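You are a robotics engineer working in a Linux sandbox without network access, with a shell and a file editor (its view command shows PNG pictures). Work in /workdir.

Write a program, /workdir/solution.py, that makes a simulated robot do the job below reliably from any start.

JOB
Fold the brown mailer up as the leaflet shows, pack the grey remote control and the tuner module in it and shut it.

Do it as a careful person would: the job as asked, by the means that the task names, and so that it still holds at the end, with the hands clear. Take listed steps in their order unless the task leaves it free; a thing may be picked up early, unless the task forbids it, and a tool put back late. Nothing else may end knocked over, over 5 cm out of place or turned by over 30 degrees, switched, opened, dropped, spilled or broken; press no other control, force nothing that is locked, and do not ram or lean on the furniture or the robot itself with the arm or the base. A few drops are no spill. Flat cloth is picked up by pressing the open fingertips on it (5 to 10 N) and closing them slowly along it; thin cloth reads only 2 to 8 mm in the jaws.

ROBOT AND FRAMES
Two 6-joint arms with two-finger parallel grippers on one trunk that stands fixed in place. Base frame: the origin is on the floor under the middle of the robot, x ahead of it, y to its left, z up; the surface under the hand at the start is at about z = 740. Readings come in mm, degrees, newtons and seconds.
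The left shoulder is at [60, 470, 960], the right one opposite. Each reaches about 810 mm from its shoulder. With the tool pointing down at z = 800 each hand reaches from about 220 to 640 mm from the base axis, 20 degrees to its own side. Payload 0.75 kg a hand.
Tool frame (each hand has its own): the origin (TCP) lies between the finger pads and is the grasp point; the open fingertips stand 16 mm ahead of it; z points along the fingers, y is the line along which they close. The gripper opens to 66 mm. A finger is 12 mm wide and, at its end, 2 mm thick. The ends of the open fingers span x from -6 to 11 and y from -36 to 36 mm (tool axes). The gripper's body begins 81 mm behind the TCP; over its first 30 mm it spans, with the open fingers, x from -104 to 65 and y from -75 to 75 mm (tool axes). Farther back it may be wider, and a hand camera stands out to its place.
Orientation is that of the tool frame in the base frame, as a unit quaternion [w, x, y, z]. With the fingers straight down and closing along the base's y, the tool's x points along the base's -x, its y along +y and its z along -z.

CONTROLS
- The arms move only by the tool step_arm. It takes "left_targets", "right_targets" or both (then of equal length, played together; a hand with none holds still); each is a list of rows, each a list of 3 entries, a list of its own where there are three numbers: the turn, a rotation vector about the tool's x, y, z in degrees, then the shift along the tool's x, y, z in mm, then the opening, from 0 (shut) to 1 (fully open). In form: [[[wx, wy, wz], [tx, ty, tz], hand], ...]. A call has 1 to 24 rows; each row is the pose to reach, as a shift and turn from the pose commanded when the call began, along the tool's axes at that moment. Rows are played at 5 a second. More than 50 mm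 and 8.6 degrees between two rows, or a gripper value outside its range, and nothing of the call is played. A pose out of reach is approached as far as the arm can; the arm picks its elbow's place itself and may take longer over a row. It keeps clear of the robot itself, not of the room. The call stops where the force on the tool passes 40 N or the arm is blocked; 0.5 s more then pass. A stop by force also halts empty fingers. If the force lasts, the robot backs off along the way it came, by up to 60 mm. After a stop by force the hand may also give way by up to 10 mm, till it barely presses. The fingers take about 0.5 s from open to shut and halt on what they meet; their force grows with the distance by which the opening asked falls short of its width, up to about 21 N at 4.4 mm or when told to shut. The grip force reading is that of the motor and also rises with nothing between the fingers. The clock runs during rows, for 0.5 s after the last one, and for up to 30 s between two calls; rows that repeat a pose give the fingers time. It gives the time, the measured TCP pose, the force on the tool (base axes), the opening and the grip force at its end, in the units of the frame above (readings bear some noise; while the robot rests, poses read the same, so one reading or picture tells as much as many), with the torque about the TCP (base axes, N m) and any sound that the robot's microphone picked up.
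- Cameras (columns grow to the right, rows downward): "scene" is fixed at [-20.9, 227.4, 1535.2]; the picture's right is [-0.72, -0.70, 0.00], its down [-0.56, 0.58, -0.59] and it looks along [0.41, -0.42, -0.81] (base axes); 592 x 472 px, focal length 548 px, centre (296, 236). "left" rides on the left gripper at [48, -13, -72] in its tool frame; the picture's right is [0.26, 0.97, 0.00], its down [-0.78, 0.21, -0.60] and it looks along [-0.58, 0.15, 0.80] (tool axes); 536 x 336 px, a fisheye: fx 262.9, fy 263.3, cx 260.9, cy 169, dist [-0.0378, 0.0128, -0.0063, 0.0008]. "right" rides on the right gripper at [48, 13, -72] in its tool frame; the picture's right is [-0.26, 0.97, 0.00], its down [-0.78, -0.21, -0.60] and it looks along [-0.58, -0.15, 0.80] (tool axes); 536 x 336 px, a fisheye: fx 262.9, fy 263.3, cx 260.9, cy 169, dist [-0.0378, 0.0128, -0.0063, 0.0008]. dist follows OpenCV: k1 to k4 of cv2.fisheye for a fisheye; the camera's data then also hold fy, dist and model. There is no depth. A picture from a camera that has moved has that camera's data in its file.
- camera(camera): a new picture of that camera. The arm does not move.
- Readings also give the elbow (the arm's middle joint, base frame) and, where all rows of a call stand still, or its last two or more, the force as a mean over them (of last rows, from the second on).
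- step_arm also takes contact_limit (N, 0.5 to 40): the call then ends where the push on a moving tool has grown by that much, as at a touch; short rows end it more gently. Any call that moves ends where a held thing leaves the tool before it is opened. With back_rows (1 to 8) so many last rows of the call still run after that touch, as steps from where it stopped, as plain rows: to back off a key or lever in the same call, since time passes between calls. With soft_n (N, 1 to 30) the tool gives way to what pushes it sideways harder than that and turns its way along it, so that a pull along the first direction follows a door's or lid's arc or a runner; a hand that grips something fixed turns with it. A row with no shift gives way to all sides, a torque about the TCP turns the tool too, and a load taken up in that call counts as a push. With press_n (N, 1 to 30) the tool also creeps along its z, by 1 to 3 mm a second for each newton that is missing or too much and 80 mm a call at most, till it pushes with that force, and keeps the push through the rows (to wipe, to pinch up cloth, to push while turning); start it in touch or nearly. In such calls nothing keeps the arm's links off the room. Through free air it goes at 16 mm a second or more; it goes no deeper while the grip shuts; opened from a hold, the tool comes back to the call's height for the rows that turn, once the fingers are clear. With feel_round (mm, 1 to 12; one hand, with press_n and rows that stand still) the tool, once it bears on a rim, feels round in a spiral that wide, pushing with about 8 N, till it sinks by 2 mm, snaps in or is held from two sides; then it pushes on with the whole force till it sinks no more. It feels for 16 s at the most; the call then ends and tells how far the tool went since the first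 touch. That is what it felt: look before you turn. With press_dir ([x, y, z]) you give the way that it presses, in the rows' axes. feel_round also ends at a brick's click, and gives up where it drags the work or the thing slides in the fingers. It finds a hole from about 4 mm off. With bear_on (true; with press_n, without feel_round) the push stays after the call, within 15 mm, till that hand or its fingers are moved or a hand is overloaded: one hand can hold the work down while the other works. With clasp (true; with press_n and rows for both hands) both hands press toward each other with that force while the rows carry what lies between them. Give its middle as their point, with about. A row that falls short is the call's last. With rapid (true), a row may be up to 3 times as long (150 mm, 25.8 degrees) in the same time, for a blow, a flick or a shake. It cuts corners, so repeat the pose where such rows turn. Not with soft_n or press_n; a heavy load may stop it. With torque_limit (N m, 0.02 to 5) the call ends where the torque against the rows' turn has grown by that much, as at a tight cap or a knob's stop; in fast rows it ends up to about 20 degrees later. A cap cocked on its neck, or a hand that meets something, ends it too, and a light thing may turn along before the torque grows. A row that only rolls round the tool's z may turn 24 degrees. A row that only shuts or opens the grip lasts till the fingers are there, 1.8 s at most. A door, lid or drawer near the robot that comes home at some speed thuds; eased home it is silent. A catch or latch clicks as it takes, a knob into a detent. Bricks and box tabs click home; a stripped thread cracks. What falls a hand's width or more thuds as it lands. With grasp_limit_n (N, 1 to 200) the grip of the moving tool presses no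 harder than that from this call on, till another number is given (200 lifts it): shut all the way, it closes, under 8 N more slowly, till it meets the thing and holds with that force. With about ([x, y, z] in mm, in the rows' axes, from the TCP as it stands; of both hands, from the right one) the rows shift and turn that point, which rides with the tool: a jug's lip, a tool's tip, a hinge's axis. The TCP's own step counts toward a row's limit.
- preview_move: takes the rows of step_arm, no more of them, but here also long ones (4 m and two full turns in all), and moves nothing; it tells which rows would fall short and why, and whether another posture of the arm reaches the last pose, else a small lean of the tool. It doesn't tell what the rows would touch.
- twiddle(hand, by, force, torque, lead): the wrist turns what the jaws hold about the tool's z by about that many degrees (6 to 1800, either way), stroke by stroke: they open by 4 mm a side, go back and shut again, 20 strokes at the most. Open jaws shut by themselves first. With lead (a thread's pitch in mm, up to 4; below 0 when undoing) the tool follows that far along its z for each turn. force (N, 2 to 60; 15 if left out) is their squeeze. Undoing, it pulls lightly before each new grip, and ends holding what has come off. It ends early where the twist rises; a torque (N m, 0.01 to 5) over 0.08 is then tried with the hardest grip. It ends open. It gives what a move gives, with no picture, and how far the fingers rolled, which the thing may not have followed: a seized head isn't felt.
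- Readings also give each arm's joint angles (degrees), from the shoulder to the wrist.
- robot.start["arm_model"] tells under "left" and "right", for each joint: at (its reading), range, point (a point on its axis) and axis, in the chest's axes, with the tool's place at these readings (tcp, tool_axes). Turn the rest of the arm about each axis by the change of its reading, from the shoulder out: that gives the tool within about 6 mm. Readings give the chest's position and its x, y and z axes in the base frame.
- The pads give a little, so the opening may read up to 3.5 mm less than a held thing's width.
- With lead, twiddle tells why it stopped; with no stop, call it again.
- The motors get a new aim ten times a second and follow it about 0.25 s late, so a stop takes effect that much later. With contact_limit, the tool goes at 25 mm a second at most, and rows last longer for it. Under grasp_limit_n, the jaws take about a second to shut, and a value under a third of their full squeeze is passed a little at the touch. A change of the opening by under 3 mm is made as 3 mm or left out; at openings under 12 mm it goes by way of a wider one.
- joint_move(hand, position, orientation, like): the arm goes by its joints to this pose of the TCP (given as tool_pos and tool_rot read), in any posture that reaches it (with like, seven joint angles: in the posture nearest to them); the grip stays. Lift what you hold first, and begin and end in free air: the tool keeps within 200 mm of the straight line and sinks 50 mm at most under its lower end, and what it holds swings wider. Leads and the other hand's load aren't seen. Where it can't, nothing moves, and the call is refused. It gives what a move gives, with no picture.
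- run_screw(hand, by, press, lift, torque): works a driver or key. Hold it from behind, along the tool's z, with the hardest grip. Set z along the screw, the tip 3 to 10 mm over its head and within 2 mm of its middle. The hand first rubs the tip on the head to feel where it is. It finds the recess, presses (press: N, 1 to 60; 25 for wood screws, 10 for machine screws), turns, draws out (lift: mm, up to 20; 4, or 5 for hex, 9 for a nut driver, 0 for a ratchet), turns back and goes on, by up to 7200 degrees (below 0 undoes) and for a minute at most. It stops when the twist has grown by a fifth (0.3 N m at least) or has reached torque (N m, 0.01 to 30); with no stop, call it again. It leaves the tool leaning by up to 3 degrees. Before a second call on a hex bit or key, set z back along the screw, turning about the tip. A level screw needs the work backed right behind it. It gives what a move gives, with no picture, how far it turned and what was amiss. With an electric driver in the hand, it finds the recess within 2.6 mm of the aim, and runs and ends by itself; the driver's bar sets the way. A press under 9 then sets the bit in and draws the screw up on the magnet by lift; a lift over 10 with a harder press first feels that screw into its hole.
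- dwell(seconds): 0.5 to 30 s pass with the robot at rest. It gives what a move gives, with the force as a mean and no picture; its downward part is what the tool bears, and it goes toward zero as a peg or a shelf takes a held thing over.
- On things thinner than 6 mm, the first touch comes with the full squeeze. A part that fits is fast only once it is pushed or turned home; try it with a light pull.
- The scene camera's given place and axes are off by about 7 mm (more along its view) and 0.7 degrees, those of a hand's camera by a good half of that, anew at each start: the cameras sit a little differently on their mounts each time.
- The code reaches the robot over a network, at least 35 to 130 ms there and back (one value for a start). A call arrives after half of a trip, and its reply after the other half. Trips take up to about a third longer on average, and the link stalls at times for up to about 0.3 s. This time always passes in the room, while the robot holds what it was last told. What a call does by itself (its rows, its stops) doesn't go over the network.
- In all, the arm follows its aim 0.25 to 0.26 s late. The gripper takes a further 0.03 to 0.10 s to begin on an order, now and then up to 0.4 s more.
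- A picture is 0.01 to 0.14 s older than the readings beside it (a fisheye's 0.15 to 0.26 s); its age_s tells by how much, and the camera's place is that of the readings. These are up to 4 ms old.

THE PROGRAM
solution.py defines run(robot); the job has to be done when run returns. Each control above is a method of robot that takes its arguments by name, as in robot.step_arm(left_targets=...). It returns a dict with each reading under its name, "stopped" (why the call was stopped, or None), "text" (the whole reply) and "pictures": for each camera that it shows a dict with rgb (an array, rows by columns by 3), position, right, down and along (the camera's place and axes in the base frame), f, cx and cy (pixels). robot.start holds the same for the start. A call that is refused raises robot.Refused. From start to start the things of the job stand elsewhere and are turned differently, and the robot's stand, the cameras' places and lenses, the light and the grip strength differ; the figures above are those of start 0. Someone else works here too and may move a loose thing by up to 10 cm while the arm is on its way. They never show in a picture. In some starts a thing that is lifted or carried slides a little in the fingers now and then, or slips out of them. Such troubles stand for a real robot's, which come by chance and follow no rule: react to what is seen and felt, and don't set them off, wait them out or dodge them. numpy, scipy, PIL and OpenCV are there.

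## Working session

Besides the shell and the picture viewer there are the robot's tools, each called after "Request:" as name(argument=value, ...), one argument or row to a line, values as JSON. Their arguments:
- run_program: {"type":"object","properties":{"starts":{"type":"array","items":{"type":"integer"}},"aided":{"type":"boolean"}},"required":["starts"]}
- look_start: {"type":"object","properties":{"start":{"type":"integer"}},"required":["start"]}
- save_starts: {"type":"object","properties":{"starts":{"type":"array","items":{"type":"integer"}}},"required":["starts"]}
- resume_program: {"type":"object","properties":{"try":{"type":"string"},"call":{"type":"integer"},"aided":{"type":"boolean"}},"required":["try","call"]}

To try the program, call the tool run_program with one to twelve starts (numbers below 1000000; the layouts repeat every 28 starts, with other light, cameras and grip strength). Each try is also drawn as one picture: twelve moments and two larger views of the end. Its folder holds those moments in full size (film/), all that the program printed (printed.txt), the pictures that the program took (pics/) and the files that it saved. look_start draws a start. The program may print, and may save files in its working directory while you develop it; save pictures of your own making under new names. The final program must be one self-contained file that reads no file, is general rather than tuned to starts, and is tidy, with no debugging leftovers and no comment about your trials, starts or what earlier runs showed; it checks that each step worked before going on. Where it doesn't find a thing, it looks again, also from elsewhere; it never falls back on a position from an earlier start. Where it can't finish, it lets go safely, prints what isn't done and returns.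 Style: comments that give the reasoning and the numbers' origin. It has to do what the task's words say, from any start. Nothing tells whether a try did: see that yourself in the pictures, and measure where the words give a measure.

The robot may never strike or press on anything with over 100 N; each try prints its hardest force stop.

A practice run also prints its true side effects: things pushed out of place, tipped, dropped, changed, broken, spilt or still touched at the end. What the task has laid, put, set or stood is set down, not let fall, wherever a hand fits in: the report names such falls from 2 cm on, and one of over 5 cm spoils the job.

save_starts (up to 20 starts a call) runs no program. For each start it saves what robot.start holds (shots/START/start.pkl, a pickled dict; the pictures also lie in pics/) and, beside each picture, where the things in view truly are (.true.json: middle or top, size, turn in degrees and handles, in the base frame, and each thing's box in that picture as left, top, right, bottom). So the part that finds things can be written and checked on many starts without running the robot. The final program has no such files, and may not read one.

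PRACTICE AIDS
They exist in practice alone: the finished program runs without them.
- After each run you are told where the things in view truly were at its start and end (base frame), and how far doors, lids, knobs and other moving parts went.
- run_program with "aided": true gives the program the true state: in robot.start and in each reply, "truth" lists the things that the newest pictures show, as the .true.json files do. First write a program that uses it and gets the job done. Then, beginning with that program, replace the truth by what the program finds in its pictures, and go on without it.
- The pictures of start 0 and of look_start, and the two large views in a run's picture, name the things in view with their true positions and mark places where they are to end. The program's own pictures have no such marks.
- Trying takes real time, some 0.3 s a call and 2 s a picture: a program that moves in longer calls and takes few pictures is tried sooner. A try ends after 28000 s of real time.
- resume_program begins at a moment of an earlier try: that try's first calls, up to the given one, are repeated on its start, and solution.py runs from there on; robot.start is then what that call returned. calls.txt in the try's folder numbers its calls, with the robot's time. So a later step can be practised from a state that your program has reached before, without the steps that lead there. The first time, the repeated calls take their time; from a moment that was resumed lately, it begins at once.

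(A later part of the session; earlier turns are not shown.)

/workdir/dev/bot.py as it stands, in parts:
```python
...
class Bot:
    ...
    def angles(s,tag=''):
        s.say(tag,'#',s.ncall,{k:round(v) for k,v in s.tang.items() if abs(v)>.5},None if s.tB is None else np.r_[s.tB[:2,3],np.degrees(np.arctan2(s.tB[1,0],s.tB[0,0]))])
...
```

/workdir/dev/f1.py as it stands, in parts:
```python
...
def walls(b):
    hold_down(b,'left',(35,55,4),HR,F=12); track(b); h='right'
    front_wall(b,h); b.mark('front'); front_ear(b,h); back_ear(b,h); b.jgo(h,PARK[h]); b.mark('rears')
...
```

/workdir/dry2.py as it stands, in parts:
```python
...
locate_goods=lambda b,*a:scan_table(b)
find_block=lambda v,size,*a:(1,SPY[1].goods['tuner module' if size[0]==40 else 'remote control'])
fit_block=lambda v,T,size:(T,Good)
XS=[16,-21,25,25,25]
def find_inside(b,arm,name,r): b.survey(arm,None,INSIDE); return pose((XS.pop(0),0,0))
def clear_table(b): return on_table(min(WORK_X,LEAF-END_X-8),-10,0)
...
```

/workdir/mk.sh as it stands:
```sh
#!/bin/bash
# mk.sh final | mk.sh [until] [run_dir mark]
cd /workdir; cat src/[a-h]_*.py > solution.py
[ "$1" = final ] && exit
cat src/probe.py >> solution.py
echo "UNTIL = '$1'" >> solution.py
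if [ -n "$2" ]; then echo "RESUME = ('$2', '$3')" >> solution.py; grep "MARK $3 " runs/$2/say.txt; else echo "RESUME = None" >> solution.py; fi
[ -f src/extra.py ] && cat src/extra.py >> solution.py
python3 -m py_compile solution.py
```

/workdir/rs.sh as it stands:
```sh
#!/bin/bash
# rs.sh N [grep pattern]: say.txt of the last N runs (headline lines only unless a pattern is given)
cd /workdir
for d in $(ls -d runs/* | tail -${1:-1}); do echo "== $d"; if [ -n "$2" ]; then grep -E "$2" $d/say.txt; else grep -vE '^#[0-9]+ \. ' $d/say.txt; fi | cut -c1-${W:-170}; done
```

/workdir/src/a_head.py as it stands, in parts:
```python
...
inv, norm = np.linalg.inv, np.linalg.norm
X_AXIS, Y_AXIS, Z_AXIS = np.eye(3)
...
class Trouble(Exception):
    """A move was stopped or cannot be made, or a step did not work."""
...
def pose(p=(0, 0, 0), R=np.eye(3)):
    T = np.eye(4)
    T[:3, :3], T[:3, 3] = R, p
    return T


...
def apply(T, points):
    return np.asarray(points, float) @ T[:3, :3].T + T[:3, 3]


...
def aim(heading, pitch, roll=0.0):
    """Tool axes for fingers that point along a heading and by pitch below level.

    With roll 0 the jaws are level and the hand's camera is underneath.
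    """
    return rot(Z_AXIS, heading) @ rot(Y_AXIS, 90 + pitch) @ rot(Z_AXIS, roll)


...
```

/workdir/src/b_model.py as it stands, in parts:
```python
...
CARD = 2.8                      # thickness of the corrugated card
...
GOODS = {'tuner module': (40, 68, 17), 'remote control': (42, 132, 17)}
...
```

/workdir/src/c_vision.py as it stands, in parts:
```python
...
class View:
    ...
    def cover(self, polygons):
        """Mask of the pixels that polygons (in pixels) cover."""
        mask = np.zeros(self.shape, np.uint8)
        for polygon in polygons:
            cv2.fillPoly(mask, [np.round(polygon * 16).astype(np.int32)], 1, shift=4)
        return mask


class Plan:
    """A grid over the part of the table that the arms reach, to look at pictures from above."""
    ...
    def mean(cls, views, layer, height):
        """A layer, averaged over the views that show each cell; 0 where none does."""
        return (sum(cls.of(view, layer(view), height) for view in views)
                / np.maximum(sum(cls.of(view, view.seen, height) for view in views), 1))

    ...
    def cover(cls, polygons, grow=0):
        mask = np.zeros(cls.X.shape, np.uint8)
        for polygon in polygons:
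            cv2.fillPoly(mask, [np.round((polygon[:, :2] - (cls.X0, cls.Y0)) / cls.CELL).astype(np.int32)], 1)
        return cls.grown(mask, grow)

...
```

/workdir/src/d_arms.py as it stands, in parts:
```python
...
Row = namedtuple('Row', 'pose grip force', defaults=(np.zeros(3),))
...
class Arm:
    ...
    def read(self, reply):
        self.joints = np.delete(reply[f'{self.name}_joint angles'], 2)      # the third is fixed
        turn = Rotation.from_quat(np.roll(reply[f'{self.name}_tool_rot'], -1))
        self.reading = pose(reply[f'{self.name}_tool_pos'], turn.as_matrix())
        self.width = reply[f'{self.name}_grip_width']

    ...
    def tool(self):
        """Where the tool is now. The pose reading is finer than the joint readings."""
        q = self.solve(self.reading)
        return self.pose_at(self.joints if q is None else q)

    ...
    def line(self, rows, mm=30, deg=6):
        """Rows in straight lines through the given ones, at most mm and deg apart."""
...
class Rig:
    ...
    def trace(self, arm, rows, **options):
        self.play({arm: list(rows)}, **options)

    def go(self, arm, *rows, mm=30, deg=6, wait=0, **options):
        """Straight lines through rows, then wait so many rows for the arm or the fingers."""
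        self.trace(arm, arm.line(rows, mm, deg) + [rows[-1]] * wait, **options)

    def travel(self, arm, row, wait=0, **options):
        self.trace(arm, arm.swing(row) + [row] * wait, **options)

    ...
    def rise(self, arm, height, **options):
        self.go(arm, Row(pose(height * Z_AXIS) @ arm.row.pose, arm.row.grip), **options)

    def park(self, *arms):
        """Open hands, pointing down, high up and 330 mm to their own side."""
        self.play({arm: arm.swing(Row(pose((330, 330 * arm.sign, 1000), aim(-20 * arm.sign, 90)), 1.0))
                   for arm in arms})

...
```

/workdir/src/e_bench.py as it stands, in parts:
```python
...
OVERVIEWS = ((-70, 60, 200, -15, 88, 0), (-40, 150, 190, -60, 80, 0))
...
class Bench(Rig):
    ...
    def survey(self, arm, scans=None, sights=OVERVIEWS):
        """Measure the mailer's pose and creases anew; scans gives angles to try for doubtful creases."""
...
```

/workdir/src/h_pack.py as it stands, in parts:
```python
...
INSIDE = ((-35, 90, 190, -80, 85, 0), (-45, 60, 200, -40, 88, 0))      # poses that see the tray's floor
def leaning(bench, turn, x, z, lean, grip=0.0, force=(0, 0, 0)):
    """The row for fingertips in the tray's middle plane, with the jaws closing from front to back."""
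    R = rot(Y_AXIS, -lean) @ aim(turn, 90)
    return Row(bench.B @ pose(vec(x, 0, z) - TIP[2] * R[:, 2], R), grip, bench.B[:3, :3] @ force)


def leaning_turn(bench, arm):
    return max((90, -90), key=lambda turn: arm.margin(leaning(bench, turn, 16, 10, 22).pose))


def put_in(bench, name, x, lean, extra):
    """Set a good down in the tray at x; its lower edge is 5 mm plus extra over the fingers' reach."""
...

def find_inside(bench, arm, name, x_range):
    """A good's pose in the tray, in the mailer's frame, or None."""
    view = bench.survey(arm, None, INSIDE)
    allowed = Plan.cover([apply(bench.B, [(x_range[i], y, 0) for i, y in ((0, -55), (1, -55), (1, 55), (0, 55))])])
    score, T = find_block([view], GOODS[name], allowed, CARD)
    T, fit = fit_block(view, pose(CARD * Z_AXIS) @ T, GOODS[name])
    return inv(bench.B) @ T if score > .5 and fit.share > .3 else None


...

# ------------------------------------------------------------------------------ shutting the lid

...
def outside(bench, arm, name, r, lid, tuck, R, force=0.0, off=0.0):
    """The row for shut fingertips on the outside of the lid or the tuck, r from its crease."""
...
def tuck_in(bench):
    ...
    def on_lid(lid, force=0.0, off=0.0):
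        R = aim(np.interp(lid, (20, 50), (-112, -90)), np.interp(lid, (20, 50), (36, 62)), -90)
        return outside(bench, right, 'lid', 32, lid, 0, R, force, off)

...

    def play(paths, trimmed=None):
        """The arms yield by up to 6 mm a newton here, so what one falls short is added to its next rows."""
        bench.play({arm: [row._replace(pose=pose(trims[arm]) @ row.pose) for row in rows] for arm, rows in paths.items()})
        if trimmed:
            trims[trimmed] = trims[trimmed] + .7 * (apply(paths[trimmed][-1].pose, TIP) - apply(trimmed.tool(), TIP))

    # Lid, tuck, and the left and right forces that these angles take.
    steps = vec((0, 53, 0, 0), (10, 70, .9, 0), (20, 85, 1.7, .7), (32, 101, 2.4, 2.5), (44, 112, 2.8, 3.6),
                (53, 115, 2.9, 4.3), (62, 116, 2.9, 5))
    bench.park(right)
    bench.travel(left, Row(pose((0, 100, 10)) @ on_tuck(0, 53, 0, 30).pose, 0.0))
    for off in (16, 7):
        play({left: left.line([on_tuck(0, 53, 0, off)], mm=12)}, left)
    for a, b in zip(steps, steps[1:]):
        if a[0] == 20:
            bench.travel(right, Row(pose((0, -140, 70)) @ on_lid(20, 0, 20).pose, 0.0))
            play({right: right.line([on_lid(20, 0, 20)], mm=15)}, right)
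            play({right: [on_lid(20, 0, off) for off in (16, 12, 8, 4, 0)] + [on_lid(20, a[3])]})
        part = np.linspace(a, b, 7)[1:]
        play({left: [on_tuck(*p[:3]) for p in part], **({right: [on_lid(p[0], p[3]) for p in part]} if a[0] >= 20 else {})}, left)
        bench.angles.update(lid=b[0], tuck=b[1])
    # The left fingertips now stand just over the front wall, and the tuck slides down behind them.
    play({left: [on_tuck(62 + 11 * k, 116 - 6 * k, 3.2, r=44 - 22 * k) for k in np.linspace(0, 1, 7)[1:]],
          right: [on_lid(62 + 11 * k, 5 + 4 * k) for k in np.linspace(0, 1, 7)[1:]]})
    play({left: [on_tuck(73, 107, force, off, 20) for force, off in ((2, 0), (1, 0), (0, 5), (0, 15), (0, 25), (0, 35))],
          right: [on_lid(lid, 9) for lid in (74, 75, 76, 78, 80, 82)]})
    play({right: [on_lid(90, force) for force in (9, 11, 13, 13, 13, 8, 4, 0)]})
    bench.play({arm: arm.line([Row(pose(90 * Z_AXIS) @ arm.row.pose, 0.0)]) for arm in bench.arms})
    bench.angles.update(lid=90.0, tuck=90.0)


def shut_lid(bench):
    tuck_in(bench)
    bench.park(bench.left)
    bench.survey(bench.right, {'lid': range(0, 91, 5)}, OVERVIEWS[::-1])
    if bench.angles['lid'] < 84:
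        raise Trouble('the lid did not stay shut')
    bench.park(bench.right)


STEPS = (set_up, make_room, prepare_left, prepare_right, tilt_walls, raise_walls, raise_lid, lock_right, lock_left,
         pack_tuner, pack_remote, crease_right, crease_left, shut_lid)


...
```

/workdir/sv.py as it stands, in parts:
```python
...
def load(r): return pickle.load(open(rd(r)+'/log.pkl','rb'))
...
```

```bash
cd /workdir && sed -n 335,385p runs/078_start25/say.txt | cut -c1-130; python3 - <<'E'
import pickle,numpy as np
L=pickle.load(open('/workdir/runs/078_start25/log.pkl','rb'))
for e in L:
    if e['n']>345 and e['tB'] is not None:
        print(e['n'],e['by'],[(k[:4],(np.linalg.inv(e['tB'])@[*t['centre'],1])[:3].round().tolist(),round(t['yaw'])) for k,t in e['things'].items() if k[:4] in('tune','grey')])
E
```

```text
#353 . put_in:12 l [ -9.  229.7 120.4] F [ 5 -6 -2] w 39.0 
#354 . put_in:13 l [14.6  4.  22.2] F [-6  9  2] w 39.0 
#355 . put_in:14 l [16.3  1.8 15.7] F [-4 10  3] w 39.0 
#356 . put_in:15 l [17.7  2.1 15.2] F [-2  4  2] w 47.9 
#357 . put_in:16 l [10.   3.4 32.4] F [  6 -13  -4] w 47.9  B[380 -12  -1]
#358 . put_in:17 l [ -9.7   1.9 119.6] F [ 1 -1 -5] w 47.9 
#359 . find_inside:2 l [-35.5  89.6 185. ] F [  8 -10   0] w 65.9 
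#360 SURVEY find_inside:2 l True n273 s0.87 e0.15 B [372. -13.  -1.] off [-7.7 -1.5  0.3] 
#360 . find 68 0.83 [390.  -8.   6.]
#360 BLOCK _fit_block:3 n162 s0.94 e0.20 [392. -13.  -2.] off [-6.9 -9.4 -0.8]
#361 . draw_tuner:8 l [-17.2   0.8 127. ] F [-5 10  0] w 0.0 
#362 . draw_tuner:9 l [19.7  2.3 43. ] F [-4  7  3] w 0.0 
#363 . draw_tuner:10 l [24.5  1.  20.8] F [-6 11  6] w 0.0 
#364 . draw_tuner:11 l [-19.2  -0.9  20.3] F [  7 -11   3] w 0.0  B[378 -12   0]
#365 . draw_tuner:13 l [-15.1   3.2 120.9] F [ 0  0 -5] w 0.0 
#366 . find_inside:2 l [-34.   90.9 187.3] F [ 7 -9 -1] w 65.9 
#367 SURVEY find_inside:2 l True n279 s0.89 e0.20 B [370. -12.  -1.] off [-6.6 -0.3 -0.5] 
#367 . find 68 0.86 [357. -11.   6.]
#367 BLOCK _fit_block:3 n171 s0.94 e0.16 [358. -14.  -1.] off [-6.8 -8.5  0.1]
#368 . draw_tuner:8 l [-18.1   1.6 128.6] F [-5 10 -1] w 0.0 
#369 . draw_tuner:9 l [-10.5   2.   43.1] F [0 0 2] w 0.0 
#370 . draw_tuner:10 l [-4.8  0.8 20.3] F [-1  2  2] w 0.0 
#371 . draw_tuner:11 l [-15.8  -0.3  20.3] F [  7 -11   4] w 0.0 
#372 . draw_tuner:13 l [-14.1   2.5 121.8] F [ 0 -1 -4] w 0.0  B[376 -12   0]
#373 . find_inside:2 l [-33.8  91.3 187.4] F [  7 -10   0] w 65.9 
#374 SURVEY find_inside:2 l True n286 s0.90 e0.20 B [370. -12.  -1.] off [-6.5  0.2 -0.6] 
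#374 . find 68 0.83 [348.  -8.   6.]
#374 BLOCK _fit_block:3 n183 s0.95 e0.20 [348. -13.  -1.] off [-7.  -7.9 -0.1]
#375 . pack_tuner:12 l [-47.4 341.  243.1] F [ 7 -4  1] w 65.9 
#375 MARK pack_tuner t 743.9 real 350 
#376 . pick:8 r [160.8 285.9  97.2] F [-10   3   0] w 65.9 
#377 . find 132 0.71 [ 534. -353.    0.]
#377 BLOCK _fit_block:3 n260 s0.96 e0.24 [ 533. -358.    1.] off [-3.8  2.1  0.4]
#378 . pick:13 r [168.7 344.9  43.3] F [ 2 -1  2] w 65.9 
#379 BLOCK _fit_block:3 n188 s0.94 e0.24 [ 533. -355.    1.] off [-4.3  5.2  0.4]
#380 . pick:16 r [166.8 338.6   3.5] F [ 0 -1  3] w 65.9 
#381 . pick:17 r [166.4 338.3   2.7] F [-2  1  5] w 41.0 
#382 . put_in:11 r [165.1 338.8  87.1] F [ 1  0 -6] w 41.0 
#384 . put_in:12 r [  7.  233.1 118.2] F [ 5 -7 -4] w 41.0 
#385 . put_in:13 r [27.7  5.5 24. ] F [-5  8  4] w 41.0 
#386 . put_in:14 r [34.8  4.5 21.7] F [-2  7  5] w 41.0 
#387 . put_in:15 r [35.   3.6 23. ] F [-2  4  2] w 49.8  B[378 -11   0]
#388 . put_in:16 r [22.1  6.7 35. ] F [  5 -10  -5] w 50.0 
#389 . put_in:17 r [  0.2   6.4 119.2] F [ 1  1 -5] w 50.0 
#390 . find_inside:2 r [-32.9  92.1 185.9] F [ 5 -9 -1] w 65.9 
#391 SURVEY find_inside:2 r True n391 s0.98 e0.18 B [371. -11.  -0.] off [-6.5  0.5 -0.1] 
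#391 . find 132 0.87 [402. -11.   0.]
#391 BLOCK _fit_block:3 n252 s0.94 e0.13 [404.  -8.   0.] off [-6.1  0.3  0.2]
#392 . pack_remote:4 r [-42.4 320.5 242.7] F [ 6 -4  1] w 65.9 
#392 MARK pack_remote t 779.3 real 364 
#393 . hold_front:2 l [-76.4 218.8 101.4] F [ 2 -1  3] w 30.0 
347 pick:9 [('grey', [155.0, -348.0, 9.0], -179), ('tune', [90.0, 283.0, 8.0], 3)]
349 pick:14 [('grey', [155.0, -348.0, 9.0], -179), ('tune', [90.0, 283.0, 8.0], 3)]
360 find_inside:2 [('grey', [163.0, -345.0, 9.0], -179), ('tune', [19.0, 8.0, 11.0], -1)]
367 find_inside:2 [('grey', [160.0, -348.0, 9.0], -179), ('tune', [-12.0, 7.0, 11.0], -1)]
374 find_inside:2 [('grey', [161.0, -348.0, 9.0], -179), ('tune', [-21.0, 7.0, 11.0], -1)]
377 pick:9 [('grey', [161.0, -348.0, 9.0], -179), ('tune', [-21.0, 7.0, 11.0], -1)]
379 pick:14 [('grey', [161.0, -348.0, 9.0], -179), ('tune', [-21.0, 7.0, 11.0], -1)]
391 find_inside:2 [('grey', [32.0, 3.0, 12.0], 0), ('tune', [-32.0, 4.0, 11.0], -2)]
399 crease_right:5 [('grey', [32.0, 2.0, 12.0], 0), ('tune', [-33.0, 3.0, 11.0], -1)]
419 crease_right:10 [('grey', [32.0, 3.0, 12.0], 1), ('tune', [-33.0, 3.0, 11.0], -1)]
427 crease_left:6 [('grey', [31.0, 2.0, 12.0], 1), ('tune', [-33.0, 4.0, 11.0], 0)]
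439 crease_left:10 [('grey', [31.0, 3.0, 12.0], 1), ('tune', [-34.0, 4.0, 11.0], -1)]
454 shut_lid:43 [('grey', [28.0, 1.0, 12.0], 2), ('tune', [-34.0, 1.0, 11.0], 2)]
```

```bash
cd /workdir && python3 - <<'E'
import pickle,numpy as np
np.set_printoptions(precision=1,suppress=True,linewidth=200,sign=' ')
for n,a,c,qw,lead,qc,qm,f in pickle.load(open('runs/084_start25/moves.pkl','rb')):
    print(n,a[0],'lead',lead[:3],'give',(qc-qw-lead)[:5],'cmd-meas',(qc-qm))
E
```

```text
440 r lead [-0.2 -0.6  0.3] give [ 0.  0. -0.  0.  0.] cmd-meas [-0.1 -0.7  0.6  0.4 -0.1 -0.1]
441 l lead [ 0.2  0.6 -0.3] give [-0.  0. -0. -0.  0.] cmd-meas [-0.   0.4 -0.7 -0.2  0.  -0.2]
442 l lead [ 0.2  0.6 -0.3] give [ 0. -0.  0. -0. -0.] cmd-meas [-0.   0.6 -0.9 -0.   0.3 -0. ]
443 l lead [ 0.2 -0.6  0.3] give [-0. -0. -0. -0.  0.] cmd-meas [ 0.  -1.   0.7 -0.1 -0.6  0. ]
444 l lead [ 0.2 -0.6  0.3] give [-0.   0.1  0.1  0.2  0.1] cmd-meas [ 0.2 -0.7 -0.   0.3  0.4 -0.4]
445 l lead [ 0.2 -0.6  0.3] give [-0.5  0.2  0.1 -0.3  0. ] cmd-meas [ 0.2 -1.   0.9  0.4 -0.6 -0.3]
446 r lead [-0.2  0.6 -0.3] give [ 0.  0.  0. -0. -0.] cmd-meas [-0.3  0.3 -0.2  0.8 -0.2 -0.5]
447 r lead [ 0.2  0.6 -0.3] give [ 0. -0.  0. -0. -0.] cmd-meas [ 0.1  0.   0.2  1.  -0.8 -0.7]
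448 r lead [ 0.2 -0.6  0.3] give [ 0.4  0.   0.1 -0.2  0.2] cmd-meas [ 0.8 -1.7  0.9  0.5 -0.  -0.5]
449 l lead [ 0.2 -0.2  0.3] give [-1.3  0.1  0.1 -1.1  0.1] cmd-meas [-0.8 -0.2  0.4 -0.5 -0.1  0.2]
449 r lead [ 0.2 -0.6  0.3] give [ 1.3  0.2  0.2 -0.6  0.6] cmd-meas [ 1.4 -1.2  1.1  0.5 -0.3 -0.4]
450 l lead [ 0.2  0.6  0.3] give [-1.8  0.  -0.  -1.6  0.2] cmd-meas [-1.1  0.7  0.5 -0.5 -0.1  0.1]
450 r lead [ 0.2 -0.6 -0.3] give [ 1.6  0.4  0.4 -0.2  0.9] cmd-meas [ 2.2 -0.9  0.3  0.1  0.1  0.1]
451 l lead [ 0.2  0.6  0.3] give [-1.9 -0.  -0.1 -1.7  0.3] cmd-meas [-0.7  0.5  0.8 -0.6 -0.5  0.3]
451 r lead [ 0.2 -0.3  0.3] give [ 1.6  0.5  0.4  0.   0.9] cmd-meas [ 2.5 -0.3  1.2  0.6 -0.1 -0.2]
452 l lead [ 0.2  0.6  0.3] give [-1.9 -0.1 -0.1 -1.8  0.3] cmd-meas [-0.7  0.4  0.4  0.  -0.3 -0.3]
452 r lead [ 0.2 -0.2  0.3] give [ 1.5  0.6  0.5 -0.4  1. ] cmd-meas [ 2.3 -0.1  0.9  0.1  0.2  0.1]
453 l lead [ 0.2 -0.6  0.3] give [-2.  -0.1 -0.1 -2.1  0.4] cmd-meas [-1.5 -1.3  0.3 -0.3  0.   0.2]
453 r lead [ 0.2  0.6  0.3] give [ 1.7  1.1  0.9 -1.6  1.4] cmd-meas [ 2.   1.1  1.4  0.3  0.3 -0.8]
454 l lead [ 0.2 -0.6  0.3] give [-0.  0.  0. -0.  0.] cmd-meas [-0.1 -1.3  0.7  0.3 -0.3 -0.2]
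454 r lead [ 0.2  0.6  0.3] give [ 0.8  1.1  0.8 -2.2  1. ] cmd-meas [ 1.1  1.4  1.5  0.3 -0.3 -0.7]
455 r lead [ 0.2 -0.4  0.3] give [-0.  0.  0.  0. -0.] cmd-meas [ 0.4 -0.3  0.5  0.9 -0.4 -0.2]
456 l lead [ 0.2 -0.6 -0.3] give [-0.  0.  0. -0. -0.] cmd-meas [-0.  -1.  -0.6  0.4  0.4 -0.2]
456 r lead [ 0.1 -0.6 -0.3] give [-0. -0. -0. -0.  0.] cmd-meas [ 0.2 -1.5 -0.3  0.5 -0.  -0.1]
457 l lead [-0.2 -0.6  0.3] give [ 0.  0.  0. -0. -0.] cmd-meas [-0.1 -0.  -0.4 -0.2  0.7 -0.2]
458 r lead [ 0.2 -0.6  0.3] give [-0.  0.  0. -0. -0.] cmd-meas [ 0.2 -0.9  0.2  0.5  0.1 -0.5]
460 r lead [-0.2 -0.6  0.3] give [ 0. -0. -0.  0. -0.] cmd-meas [-0.1 -0.6  0.7  0.1  0.1  0.5]
```

```bash
cd /workdir && cat src/c_vision.py
```

```text
# -------------------------------------------------------------------------------------- vision

def ramp(value, zero, one):
    return np.clip((value - zero) / (one - zero), 0, 1).astype(np.float32)


def sample(image, uv):
    return map_coordinates(image, [uv[..., 1], uv[..., 0]], order=1)


def stated_pose(picture):
    """A camera's pose as the picture gives it (its axes are rounded, hence the SVD)."""
    U, _, V = np.linalg.svd(np.c_[picture['right'], picture['down'], picture['along']])
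    return pose(picture['position'], U @ V)


class View:
    """A picture, its camera's pose, and how much each pixel looks like card, mat or grey."""

    def __init__(self, picture, camera, fingers=()):
        self.picture, self.camera = picture, camera
        self.shape = picture['rgb'].shape[:2]
        # Ratios of the channels do not change with shade. The green mat is in every picture and
        # serves as the white balance: its log ratios are taken to be -0.19 and 0.19.
        rgb = cv2.GaussianBlur(picture['rgb'].astype(np.float32), (0, 0), .8) + 4
        red, yellow = np.log(rgb[..., 0] / rgb[..., 1]), np.log(rgb[..., 1] / rgb[..., 2])
        light = rgb.max(-1)
        green = (red < -.1) & (yellow > .03) & (light > 40)
        mat_light = 100.0
        if green.sum() > 1500:
            red -= np.median(red[green]) + .19
            yellow -= np.median(yellow[green]) - .19
            mat_light = np.median(light[green])
        # Then grey things lie near (0.04, 0.02) and card near (0.15, 0.26).
        brown = .4 * red + .9 * yellow
        # The corners of a fisheye's picture are black, and the fingers hide a part.
        seen = cv2.circle(np.zeros(self.shape, np.uint8), (int(picture['cx']), int(picture['cy'])),
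                          int(1.05 * picture['f']), 1, -1)
        for finger in fingers:
            cv2.fillConvexPoly(seen, cv2.convexHull(self.lens(finger).astype(np.int32)), 0)
        self.seen = cv2.erode(seen, np.ones((7, 7), np.uint8)).astype(np.float32)
        # Very dark pixels have no hue to speak of, nor have those burnt out by a glint.
        hued = ramp(light, 25, 45) * ramp(rgb.min(-1), 245, 215) * self.seen
        self.mat = ramp(red, 0, -.09) * ramp(light / mat_light, 2.1, 1.7) * hued
        self.green = self.mat * ramp(yellow, -.05, .05)
        self.card = ramp(brown, .11, .18) * ramp(red, 0, .06) * hued        # the bare table counts too
        self.ground = np.maximum(self.mat, self.card)
        self.grey = (self.seen - self.ground) * ramp(light / mat_light, .75, 1.05)
        self.card_only = self.card - np.maximum(self.mat, self.grey)
        self.warmth = rgb[..., 0] - rgb[..., 1]

    def lens(self, points):
        """Pixels of points given in the camera's axes."""
        p = self.picture
        side = np.hypot(points[..., 0], points[..., 1]) + 1e-9
        if 'dist' in p:
            angle = np.minimum(np.arctan2(side, points[..., 2]), 1.6)
            scale = angle * np.polyval([*p['dist'][::-1], 1], angle ** 2) / side
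        else:
            scale = 1 / np.maximum(points[..., 2], 1)
        return points[..., :2] * scale[..., None] * (p['f'], p.get('fy', p['f'])) + (p['cx'], p['cy'])

    def project(self, points):
        return self.lens(apply(inv(self.camera), points))

    def cover(self, polygons):
        """Mask of the pixels that polygons (in pixels) cover."""
        mask = np.zeros(self.shape, np.uint8)
        for polygon in polygons:
            cv2.fillPoly(mask, [np.round(polygon * 16).astype(np.int32)], 1, shift=4)
        return mask


class Plan:
    """A grid over the part of the table that the arms reach, to look at pictures from above."""
    CELL = 3.0
    X0, Y0 = 120.0, -620.0
    X, Y = np.meshgrid(np.arange(X0, 800, CELL), np.arange(Y0, 560, CELL))

    @classmethod
    def of(cls, view, image, height):
        points = np.stack([cls.X, cls.Y, np.full(cls.X.shape, TABLE + height)], -1)
        return sample(image, view.project(points)).astype(np.float32)

    @classmethod
    def mean(cls, views, layer, height):
        """A layer, averaged over the views that show each cell; 0 where none does."""
        return (sum(cls.of(view, layer(view), height) for view in views)
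                / np.maximum(sum(cls.of(view, view.seen, height) for view in views), 1))

    @classmethod
    def cover(cls, polygons, grow=0):
        mask = np.zeros(cls.X.shape, np.uint8)
        for polygon in polygons:
            cv2.fillPoly(mask, [np.round((polygon[:, :2] - (cls.X0, cls.Y0)) / cls.CELL).astype(np.int32)], 1)
        return cls.grown(mask, grow)

    @classmethod
    def grown(cls, mask, by):
        return cv2.distanceTransform((mask == 0).astype(np.uint8), cv2.DIST_L2, 5) * cls.CELL <= by

    @classmethod
    def filled(cls, mask, by):
        """The mask without its holes and notches of up to that radius."""
        return ~cls.grown(~cls.grown(mask, by), by)

    @classmethod
    def search(cls, evidence, polygons, yaws, rim, allowed=True):
        """Best place of a flat shape: the evidence is to be 1 within it and -1 in a band round it.

        rim gives the band's inner and outer distance. Returns a score of at most 1, and the pose.
        """
        n = int((max(norm(p[:, :2], axis=1).max() for p in polygons) + rim[1]) / cls.CELL) + 1
        best = (-1.0, None)
        for yaw in yaws:
            shape = np.zeros((2 * n + 1, 2 * n + 1), np.uint8)
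            for p in polygons:
                cv2.fillPoly(shape, [np.round((p @ rot(Z_AXIS, yaw).T)[:, :2] / cls.CELL + n).astype(np.int32)], 1)
            band = cls.grown(shape, rim[1]) & ~cls.grown(shape, rim[0])
            kernel = np.float32(shape / shape.sum() - band / band.sum()) / 2
            score = cv2.filter2D(evidence, -1, kernel, borderType=cv2.BORDER_CONSTANT) * allowed
            at = np.unravel_index(score.argmax(), score.shape)
            if score[at] > best[0]:
                best = (float(score[at]), on_table(cls.X[at], cls.Y[at], yaw))
        return best


def find_blank(view):
    """Score and rough pose of the flat blank; hidden parts count neither for nor against it."""
    evidence = Plan.of(view, view.card - view.mat, CARD)
    return Plan.search(evidence, mailer_faces(np.eye(4), {})[::2], range(-180, 180, 5), (0, 25))


def match_outline(view, polygons, inside, outside, contrast, reach):
    """Pair the silhouette of polygons (in pixels) with steps from inside to outside in the picture.

    Returns the indices of the paired points, their outward normals, their distances from the
    step, and how many silhouette points were in view.
    """
    mask = view.cover(polygons).astype(np.float32)
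    uv = np.concatenate(polygons)
    along = np.concatenate([np.roll(p, -1, 0) - np.roll(p, 1, 0) for p in polygons])
    normal = along[:, ::-1] * (1, -1) / (norm(along, axis=1, keepdims=True) + 1e-9)
    normal *= np.where(sample(mask, uv + 2 * normal) > .5, -1, 1)[:, None]
    keep = (sample(view.seen, uv + 3 * normal) > .9) & (sample(view.seen, uv - 3 * normal) > .9)
    keep &= (sample(mask, uv - 1.5 * normal) > .9) & (sample(mask, uv - 3 * normal) > .9)
    keep &= (sample(mask, uv + 1.3 * normal) < .3) & (sample(mask, uv + 4 * normal) < .1)
    index = np.flatnonzero(keep)
    offsets = np.arange(-reach, reach + .1, .5)
    line = uv[index, None] + normal[index, None] * np.arange(-reach - 3, reach + 3.1, .5)[:, None]
    a, b, c = (sample(image, line) for image in (inside, outside, contrast))
    n = len(offsets)
    step = (a[:, :n] + a[:, 2:n + 2]) * (b[:, 10:n + 10] + b[:, 12:]) / 4
    slope = c[:, 4:n + 4] - c[:, 8:n + 8]
    best = np.argmax(step * slope * np.exp(-(offsets / reach) ** 2), 1).clip(1, n - 2)
    rows = np.arange(len(index))
    before, peak, after = (slope[rows, best + k] for k in (-1, 0, 1))
    distance = offsets[best] + (.25 * (before - after) / np.minimum(before - 2 * peak + after, -1e-6)).clip(-.5, .5)
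    good = (step[rows, best] > .4) & (peak > 0)
    return index[good], normal[index[good]], distance[good], len(index)


class Fit:
    """Bends a model onto its silhouette in a picture (robust Gauss-Newton with a prior).

    model(x) gives polygons in the camera's axes; sigma is how far each x may be from zero;
    reaches are the search distances, in pixels, of the rounds.
    """

    def __init__(self, view, model, sigma, evidence, reaches):
        sigma = np.asarray(sigma, float)
        self.x, self.count, self.share, self.error = np.zeros(len(sigma)), 0, 0.0, np.inf
        for reach in reaches:
            polygons = [view.lens(p) for p in model(self.x)]
            index, normal, distance, in_view = match_outline(view, polygons, *evidence, reach)
            if len(index) < 12:
                self.count = 0
                return
            uv = np.concatenate(polygons)[index]
            J = np.stack([((view.lens(np.concatenate(model(self.x + d))[index]) - uv) * normal).sum(1) / .05
                          for d in .05 * np.eye(len(sigma))], 1)
            # Neighbouring points err together, so each counts as if it were several times worse.
            scale, step = max(reach / 5, .6), np.zeros(len(sigma))
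            for _ in range(8):
                weight = 1 / (1 + ((J @ step - distance) / scale) ** 2) / (2 * scale) ** 2
                self.information = J.T * weight @ J
                step = np.linalg.solve(self.information + np.diag(sigma ** -2),
                                       J.T @ (weight * distance) - self.x / sigma ** 2)
            self.x = self.x + step
            miss = abs(J @ step - distance)
            self.count, self.error = int((miss < 1.5).sum()), float(np.median(miss))
            self.share = self.count / in_view

    def spread(self):
        """How uncertain each x is from the picture alone."""
        return np.sqrt(np.diag(inv(self.information + 1e-4 * np.eye(len(self.x)))))


def card_evidence(view):
    return view.card, np.maximum(view.mat, view.grey), view.warmth


def fit_camera(view, B, rough):
    """Where the camera truly is, from the outline of the flat blank at B."""
    faces = mailer_faces(B, {})
    camera = view.camera
    if rough:
        # An uncalibrated hand is up to 6 degrees and 25 mm off, which looks like 10 degrees.
        points = np.stack([Plan.X, Plan.Y, np.full(Plan.X.shape, TABLE + CARD)], -1)
        blank = Plan.cover(faces)
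        inner, outer = blank & Plan.grown(~blank, 12), Plan.grown(blank, 12) & ~blank
        sign = np.r_[np.ones(inner.sum()), -np.ones(outer.sum())][::7]
        points = apply(inv(camera), np.r_[points[inner], points[outer]][::7])
        evidence = view.card - view.mat
        tilts = np.arange(-12, 12.1, 1.5)
        turns = [from_rotvec((a, b, c)) for a in tilts for b in tilts for c in (-6, -3, 0, 3, 6)]
        camera = camera @ pose(R=max(turns, key=lambda R: sample(evidence, view.lens(points @ R)) @ sign))

    def model(x):
        to_camera = inv(camera @ from_six(x))
        return [apply(to_camera, face) for face in faces]

    fit = Fit(view, model, (20, 20, 20, 6, 6, 6), card_evidence(view), (18, 12, 8, 5, 3, 3))
    return camera @ from_six(fit.x), fit


def overlap(view, B, angles):
    """Pixels of card, less those of anything else, within the mailer's silhouette."""
    mask = view.cover([view.project(face) for face in mailer_faces(B, angles)[::2]])
    return (mask * view.card_only).sum()


def scan_crease(view, B, angles, name, choices):
    """The best of these angles for a crease; a slight pull toward the expected one settles ties."""
    return float(max(choices, key=lambda a: overlap(view, B, {**angles, name: a}) - abs(a - angles.get(name, 0))))


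def scan_place(view, B, angles):
    """The best pose for a mailer that may have been moved by 10 cm."""
    shifts = range(-112, 113, 16)
    return max((B @ planar((x, y, yaw)) for x in shifts for y in shifts for yaw in range(-20, 21, 10)),
               key=lambda T: overlap(view, T, angles))


def fit_mailer(view, B, angles, loose, reach=20):
    """Pose and crease angles of the mailer, starting from B and angles.

    loose tells for each crease that may have turned by how many degrees.
    """
    names = list(loose)

    def state(x):
        return B @ planar(x), {**angles, **{n: angles.get(n, 0.0) + d for n, d in zip(names, x[3:])}}

    def model(x):
        T, turned = state(x)
        return mailer_faces(inv(view.camera) @ T, turned)

    reaches = [r for r in (20, 14, 9, 6, 4, 3, 3) if r <= reach]
    fit = Fit(view, model, [10, 10, 4, *loose.values()], card_evidence(view), reaches)
    return *state(fit.x), fit


def find_block(views, size, allowed, level=0.0):
    """Score and rough pose of a colourless block that lies within the allowed cells of the plan."""
    evidence = Plan.mean(views, lambda view: view.seen - 2 * view.ground, level + size[2])
    # The band begins 8 mm out, because a side of the block shows beside its top.
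    return Plan.search(evidence, block_faces(np.eye(4), size)[:1], range(0, 180, 6), (8, 20), allowed)


def fit_block(view, T, size):
    """A colourless block's pose from its outline, starting from T."""
    faces = block_faces(np.eye(4), size)

    def model(x):
        # Blur lets the ground's colour eat into the block, so it may look a little smaller.
        return [apply(inv(view.camera) @ T @ planar(x), face * (1 + x[3] / size[0], 1 + x[4] / size[1], 1)) for face in faces]

    fit = Fit(view, model, (8, 8, 6, 2, 3), (view.seen - view.ground, view.ground, -view.ground), (12, 8, 5, 4))
    return T @ planar(fit.x), fit
```

```bash
cd /workdir && python3 - <<'E'
s=open('src/h_pack.py').read()
a=s.index('def find_inside'); b=s.index('# ------------------------------------------------------------------------------ shutting')
s=s[:a]+'''def find_inside(bench, view, name, x_range):
    """How far back in the tray a good lies."""
    allowed = Plan.cover([apply(bench.B, [(x_range[i], y, 0) for i, y in ((0, -55), (1, -55), (1, 55), (0, 55))])])
    score, T = find_block([view], GOODS[name], allowed, CARD)
    T, fit = fit_block(view, pose(CARD * Z_AXIS) @ T, GOODS[name])
    if score < .5 or fit.share < .3:
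        raise Trouble(f'the {name} is not in the mailer')
    return (inv(bench.B) @ T)[0, 3]


def draw_tuner(bench, arm, start, end):
    """Draw the tuner from one x to another with a fingertip on its top."""
    turn, top = leaning_turn(bench, arm), CARD + GOODS['tuner module'][2] - 1

    def row(x, z, force=(0, 0, 0)):
        # The spot and the lean suit the place: clear of the lid at the back, and of the front wall ahead.
        spot = x + np.interp(start, (-30, 0), (14, 6))
        return leaning(bench, turn, spot, z, np.interp(x, (-24, 16), (17.5, 22)), force=force)

    bench.travel(arm, row(-20, 130))
    bench.go(arm, row(max(start - 6, -28), top + 25), mm=15)
    bench.go(arm, row(start, top), mm=4, wait=1)
    bench.trace(arm, [row(start, top, (0, 0, -2))] * 2
                + [row(x, top, (1.5 * np.sign(end - start), 0, -2)) for x in np.linspace(start, end, 12)])
    bench.go(arm, row(end - 2, 60), row(-20, 130), mm=12)


def settle_tuner(bench, arm, search, wanted):
    """Look for the tuner within one range of x and bring it into another; returns the last view."""
    for _ in range(5):
        view = bench.survey(arm, None, INSIDE)
        x = find_inside(bench, view, 'tuner module', search)
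        if wanted[0] < x < wanted[1]:
            return view
        draw_tuner(bench, arm, x, np.mean(wanted))
    raise Trouble('the tuner module could not be brought to its place in the mailer')


def pack_tuner(bench):
    bench.survey(bench.right)
    locate_goods(bench, bench.goods)
    arm = put_in(bench, 'tuner module', 16, 22, 0)
    settle_tuner(bench, arm, (-36, 36), (-30, -16))     # leaves 45 mm or more for the remote
    bench.park(arm)


def pack_remote(bench):
    arm = put_in(bench, 'remote control', 28, 27, 3)
    # The opening fingers push the tuner forward, but the tuck has to come down in front of it.
    find_inside(bench, settle_tuner(bench, arm, (-36, -5), (-27, -8)), 'remote control', (5, 36))
    bench.park(arm)


'''+s[b:]
s=s.replace("""(10, 70, .9, 0), (20, 85, 1.7, .7), (32, 101, 2.4, 2.5), (44, 112, 2.8, 3.6),
                (53, 115, 2.9, 4.3), (62, 116, 2.9, 5))""","""(10, 70, .6, 0), (20, 85, 1.1, .7), (32, 101, 1.6, 2.5), (44, 112, 1.8, 3.6),
                (53, 115, 1.9, 4.3), (62, 115, 1.9, 5))""").replace("116 - 6 * k, 3.2,","115 - 6 * k, 2.1,").replace("((2, 0), (1, 0), (0, 5)","((1.4, 0), (.7, 0), (0, 5)")
open('src/h_pack.py','w').write(s)
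s=open('dry2.py').read()
s=s.replace("def find_inside(b,arm,name,r): b.survey(arm,None,INSIDE); return pose((XS.pop(0),0,0))","def find_inside(b,v,name,r): return XS.pop(0)").replace("XS=[16,-21,25,25,25]","XS=[16,-21,-33,-18,25,25]")
open('dry2.py','w').write(s)
E
./mk.sh shut_lid 078_start25 pack_tuner; python3 dry2.py pack_tuner 376 -10 0 | grep -v tuck_in
```

```text
#375 MARK pack_tuner t 743.9 real 350 
   pick:8 ['pack_tuner'] wide:-12
   pick:13 ['pack_tuner'] wide:-8
   slide_tray:3 ['crease_left'] rbody rwin:-4
ok
106 calls 251.2 s
```

Request:
resume_program(
  try="078_start25",
  call=375,
  aided=true,
)

```text
start 25: the program ran to its end; ended at 973 s after 99 calls; force stops 0; side effects: none; picture: runs/085_start25/film.png
truly, at the start (base frame, mm): brown mailer middle [335.0, -102.0, 741.0], turned -50.0 degrees; grey remote control middle [503.0, -306.0, 749.0], turned 152.0 degrees; brown mailer inside top [338.0, -99.0, 743.0], turned -50.0 degrees; tuner module middle [361.0, 227.0, 748.0], turned 34.0 degrees; brown mailer left back ear middle [328.0, 41.0, 741.0], turned to 0.0 degrees (shut 90.0, open 0.0); brown mailer left lid wing middle [402.0, 89.0, 741.0], turned to 0.0 degrees (shut 90.0, open 0.0); brown mailer back wall middle [402.0, -46.0, 741.0], turned to -0.0 degrees (shut 90.0, open 0.0); brown mailer left outer wall middle [256.0, -6.0, 741.0], turned to -0.0 degrees (shut 90.0, open 0.0); brown mailer lid middle [468.0, 8.0, 741.0], turned to -0.0 degrees (shut 90.0, open 0.0); brown mailer left wall top middle [234.0, 20.0, 741.0], turned to 0.0 degrees (shut 90.0, open 0.0); brown mailer right front ear middle [342.0, -245.0, 741.0], turned to -0.0 degrees (shut 90.0, open 0.0); brown mailer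 left inner wall middle [213.0, 46.0, 741.0], turned to 0.0 degrees (shut 90.0, open 0.0); brown mailer right inner wall middle [456.0, -249.0, 741.0], turned to 0.0 degrees (shut 90.0, open 0.0); brown mailer right wall top middle [435.0, -223.0, 741.0], turned to 0.0 degrees (shut 90.0, open 0.0); brown mailer right outer wall middle [414.0, -197.0, 741.0], turned to -0.0 degrees (shut 90.0, open 0.0); brown mailer tuck flap middle [531.0, 60.0, 741.0], turned to -0.0 degrees (shut 90.0, open 0.0)
truly, at the end (base frame, mm): brown mailer middle [362.0, -7.0, 741.0], turned -89.0 degrees; grey remote control middle [395.0, -3.0, 752.0], turned 1.0 degrees; brown mailer inside top [366.0, -7.0, 743.0], turned -89.0 degrees; tuner module middle [343.0, -2.0, 751.0], turned -5.0 degrees; lens brush middle [325.0, 377.0, 789.0], turned -90.0 degrees; air blower middle [400.0, 377.0, 796.0], turned -90.0 degrees; swab tube middle [475.0, 377.0, 785.0], turned -90.0 degrees; brown mailer right wall top middle [363.0, -97.0, 802.0], turned to 92.3 degrees (shut 90.0, open 0.0); screen cleaner middle [550.0, 377.0, 792.0], turned -90.0 degrees; brown mailer left wall top middle [360.0, 83.0, 802.0], turned to 93.7 degrees (shut 90.0, open 0.0); brown mailer right outer wall middle [363.0, -100.0, 772.0], turned to 89.6 degrees (shut 90.0, open 0.0); brown mailer right inner wall middle [363.0, -93.0, 772.0], turned to 87.0 degrees (shut 90.0, open 0.0); brown mailer right lid wing middle [364.0, -88.0, 778.0], turned to 91.8 degrees (shut 90.0, open 0.0); brown mailer left outer wall middle [360.0, 87.0, 772.0], turned to 89.6 degrees (shut 90.0, open 0.0); brown mailer left inner wall middle [360.0, 80.0, 772.0], turned to 85.6 degrees (shut 90.0, open 0.0); brown mailer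 left lid wing middle [361.0, 74.0, 778.0], turned to 93.0 degrees (shut 90.0, open 0.0)
truly, parts that move: brown mailer left back ear turns from 90 (shut) to 0 (open) degrees: 0 at the start, 0 to 162.7 on the way, 89.5 at the end; brown mailer left lid wing turns from 90 (shut) to 0 (open) degrees: 0 at the start, 0 to 172 on the way, 93 at the end; brown mailer back wall turns from 90 (shut) to 0 (open) degrees: -0 at the start, -0 to 91.3 on the way, 91.3 at the end; brown mailer left outer wall turns from 90 (shut) to 0 (open) degrees: -0 at the start, -0.1 to 90.4 on the way, 89.6 at the end; brown mailer lid turns from 90 (shut) to 0 (open) degrees: -0 at the start, -2.7 to 91.2 on the way, 91.2 at the end; brown mailer left wall top turns from 90 (shut) to 0 (open) degrees: 0 at the start, 0 to 98.8 on the way, 93.7 at the end; brown mailer right front ear turns from 90 (shut) to 0 (open) degrees: -0 at the start, -0 to 165.3 on the way, 89.5 at the end; brown mailer left inner wall turns from 90 (shut) to 0 (open) degrees: 0 at the start, 0 to 109.4 on the way, 85.6 at the end
ok
```

```bash
cd /workdir && W=130 ./rs.sh 1 'BLOCK|find |draw|tuck_in|MARK|FAIL|STOP|SURVEY shut'
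```

```text
== runs/085_start25
#377 . find 132 0.72 [ 531. -353.    0.]
#377 BLOCK _fit_block:3 n260 s0.96 e0.19 [ 533. -358.    1.] off [-4.4  2.   0.5]
#379 BLOCK _fit_block:3 n188 s0.96 e0.22 [ 532. -354.    1.] off [-4.5  6.1  0.5]
#391 . find 68 0.84 [339. -14. 174.]
#391 BLOCK _fit_block:3 n219 s0.98 e0.17 [339. -10. 179.] off [-6.8 -2.8  0.1]
#392 . draw_tuner:9 r [ -8.6   3.4 125.4] e [-3  1 -5] F [-5  8  0] w 0.0 
#393 . draw_tuner:10 r [-12.4   5.2  40.2] e [ 2  3 -4] F [ 1 -1  2] w 0.0 
#394 . draw_tuner:11 r [-15.    4.3  20.7] e [3 2 2] F [-1  2 10] w 0.0 
#395 . draw_tuner:12 r [ 7.4 12.9 12.4] e [11 11 -6] F [-3  6  3] w 0.0 
#396 . draw_tuner:14 r [ -5.2   5.5 118.9] e [  1   4 -11] F [ 1 -2 -5] w 0.0 
#398 . find 68 0.85 [336. -14. 174.]
#398 BLOCK _fit_block:3 n198 s0.95 e0.23 [338.  -9. 174.] off [-9.6 -3.3  1.3]
#399 . draw_tuner:9 r [ -6.8   2.6 125.4] e [-1  1 -5] F [-5  9  0] w 0.0 
#400 . draw_tuner:10 r [-11.7   4.9  40.4] e [ 2  3 -3] F [ 0 -1  3] w 0.0 
#401 . draw_tuner:11 r [-13.1   3.8  20.7] e [4 2 2] F [-1  1  9] w 0.0 
#402 . draw_tuner:12 r [ 0.9  2.6 20.7] e [4 1 2] F [-7  8 10] w 0.0 
#403 . draw_tuner:14 r [ -5.4   6.1 118.6] e [  1   4 -11] F [ 1 -1 -5] w 0.0 
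#405 . find 68 0.55 [348. -11.   0.]
#405 BLOCK _fit_block:3 n221 s0.96 e0.16 [355.  -8.  -7.] off [-6.5 -3.4  0.2]
#405 . find 132 0.73 [402. -11.   0.]
#405 BLOCK _fit_block:3 n246 s0.96 e0.25 [405.  -7.  -0.] off [-6.2 -0.5 -0.4]
#406 MARK pack_remote t 807.4 real 26 
#434 MARK crease_right t 882.3 real 64 
#453 MARK crease_left t 930.6 real 89 
#454 . tuck_in:28 r [-30.1 326.1 243.7] e [ 1 -1  0] F [ 6 -4  2] w 65.7 
#455 . tuck_in:29 l [ 42.  100.8 232.9] e [-3  1 -3] F [-7  6 -1] w 0.0 
#456 . tuck_in:31 l [ 34.2   0.5 212. ] e [-3  0 -2] F [-6 12 -3] w 0.0 
#457 . tuck_in:31 l [ 33.4  -1.  208. ] e [-1 -1 -1] F [  5 -10   4] w 0.0 
#458 . tuck_in:38 l [  1.8   0.3 178.8] e [ 1  0 -4] F [  8 -13   1] w 0.0 back=91 lid=12 tuck=68
#459 . tuck_in:38 l [-14.3  -0.3 158.7] e [ 6  3 -2] F [  7 -11   2] w 0.0 lid=20 tuck=85
#460 . tuck_in:34 r [ 70.9 139.  169.6] e [ 0  2 -2] F [-8  3  1] w 0.0 
#461 . tuck_in:35 r [69.  -2.1 95.1] e [-1  1 -7] F [-9  7  2] w 0.0 tuck=83
#462 . tuck_in:36 r [52.7 -0.8 88.8] e [  0   3 -11] F [12 -7 -4] w 0.0  B[365  -5   0]
#463 . tuck_in:38 l [-43.1  -3.3 128.1] e [ 1 -1  2] F [ 0 -7  3] w 0.0 lid=38 tuck=93 B[363  -6   1]
#463 . tuck_in:38 r [42.  -2.2 86.9] e [ -4   1 -10] F [11 -6 -1] w 0.0 
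#464 . tuck_in:38 l [-46.7  -2.1 100.5] e [-1 -2  2] F [-3 -3  4] w 0.0 lid=45 tuck=113
#464 . tuck_in:38 r [39.7  0.2 85.3] e [-2  3 -7] F [5 0 0] w 0.0 
#465 . tuck_in:38 l [-42.6   1.3  82.7] e [4 0 2] F [-2 -1  4] w 0.0 lid=47 tuck=124
#465 . tuck_in:38 r [38.3  0.  84.7] e [ 0  3 -4] F [10 -5  4] w 0.0 
#466 . tuck_in:38 l [-45.1   1.3  67.2] e [7 1 2] F [-2 -2  3] w 0.0 lid=56
#466 . tuck_in:38 r [35.9  0.5 81.1] e [ 1  3 -3] F [ 7 -2  7] w 0.0 
#467 . tuck_in:41 l [-59.3  -0.9  65.5] e [ 0  0 -2] F [-2 -8 -5] w 0.0 lid=77 tuck=110
#467 . tuck_in:41 r [30.6  1.1 70.5] e [-2  4 -8] F [ 3  0 10] w 0.0 
#468 . tuck_in:43 l [-95.6  -0.3  66.2] e [ 0  1 -3] F [  1 -10  -5] w 0.0 lid=91 tuck=88
#468 . tuck_in:43 r [27.6  2.3 63.8] e [ -4   5 -10] F [ 5 -3 13] w 0.0 
#469 . tuck_in:45 r [25.5 -0.8 66.2] e [ 0  2 -3] F [ 2 -2  0] w 0.0 
#470 . tuck_in:46 l [-96.5   1.2 154.3] e [-1  2 -5] F [ 1  0 -4] w 0.0 
#470 . tuck_in:46 r [ 24.7  -1.2 148.4] e [ -1   1 -11] F [ 1 -1 -5] w 0.0 
#473 SURVEY shut_lid:3 r True n248 s0.99 e0.12 B [357.  -8.   1.] off [-5.3 -0.4 -0.2] lid=86/91
#474 MARK shut_lid t 972.5 real 107 
```

```bash
cd /workdir && python3 - <<'E'
s=open('src/h_pack.py').read()
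s=s.replace("np.interp(start, (-30, 0), (14, 6))","np.interp(start, (-30, 0), (10, 6))").replace("(1.5 * np.sign(end - start), 0, -2)","(.7 * np.sign(end - start), 0, -2)")
s=s.replace("""    play({right: [on_lid(90, force) for force in (9, 11, 13, 13, 13, 8, 4, 0)]})
    bench.play({arm: arm.line([Row(pose(90 * Z_AXIS) @ arm.row.pose, 0.0)]) for arm in bench.arms})
    bench.angles.update(lid=90.0, tuck=90.0)
""","""    play({right: [on_lid(90, force) for force in (9, 11, 13, 13, 13, 8, 4, 0)]})
    bench.play({arm: arm.line([Row(pose(90 * Z_AXIS) @ arm.row.pose, 0.0)]) for arm in bench.arms})
    bench.angles.update(lid=90.0, tuck=90.0)


def press_lid(bench, arm):
    \"\"\"Press on the lid near its front; returns how far it then stands over the walls.\"\"\"
    def row(force, off=0):
        return outside(bench, arm, 'lid', 92, 90, 90, aim(-60, 85), force, off)

    bench.travel(arm, row(0, 70))
    bench.go(arm, row(0, 15), mm=15)
    bench.trace(arm, [row(0, off) for off in (12, 9, 6, 3, 0)] + [row(force) for force in (2, 4, 6, 6)])
    height = (arm.tool() - arm.row.pose)[2, 3]
    bench.rise(arm, 70)
    return height
""")
s=s.replace("""    bench.park(bench.left)
    bench.survey(bench.right, {'lid': range(0, 91, 5)}, OVERVIEWS[::-1])
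    if bench.angles['lid'] < 84:
        raise Trouble('the lid did not stay shut')
""","""    bench.park(bench.left)
    bench.survey(bench.right, {'lid': range(0, 91, 5)}, OVERVIEWS[::-1])
    if bench.angles['lid'] < 72:
        raise Trouble('the lid did not stay shut')
    if press_lid(bench, bench.right) > 7:
        raise Trouble('something keeps the lid from shutting fully')
""")
open('src/h_pack.py','w').write(s)
E
./mk.sh; python3 dry2.py crease_right 376 -10 0 | grep -v tuck_in
```

```text
   slide_tray:3 ['crease_left'] rbody rwin:-4
ok
68 calls 166.8 s
```

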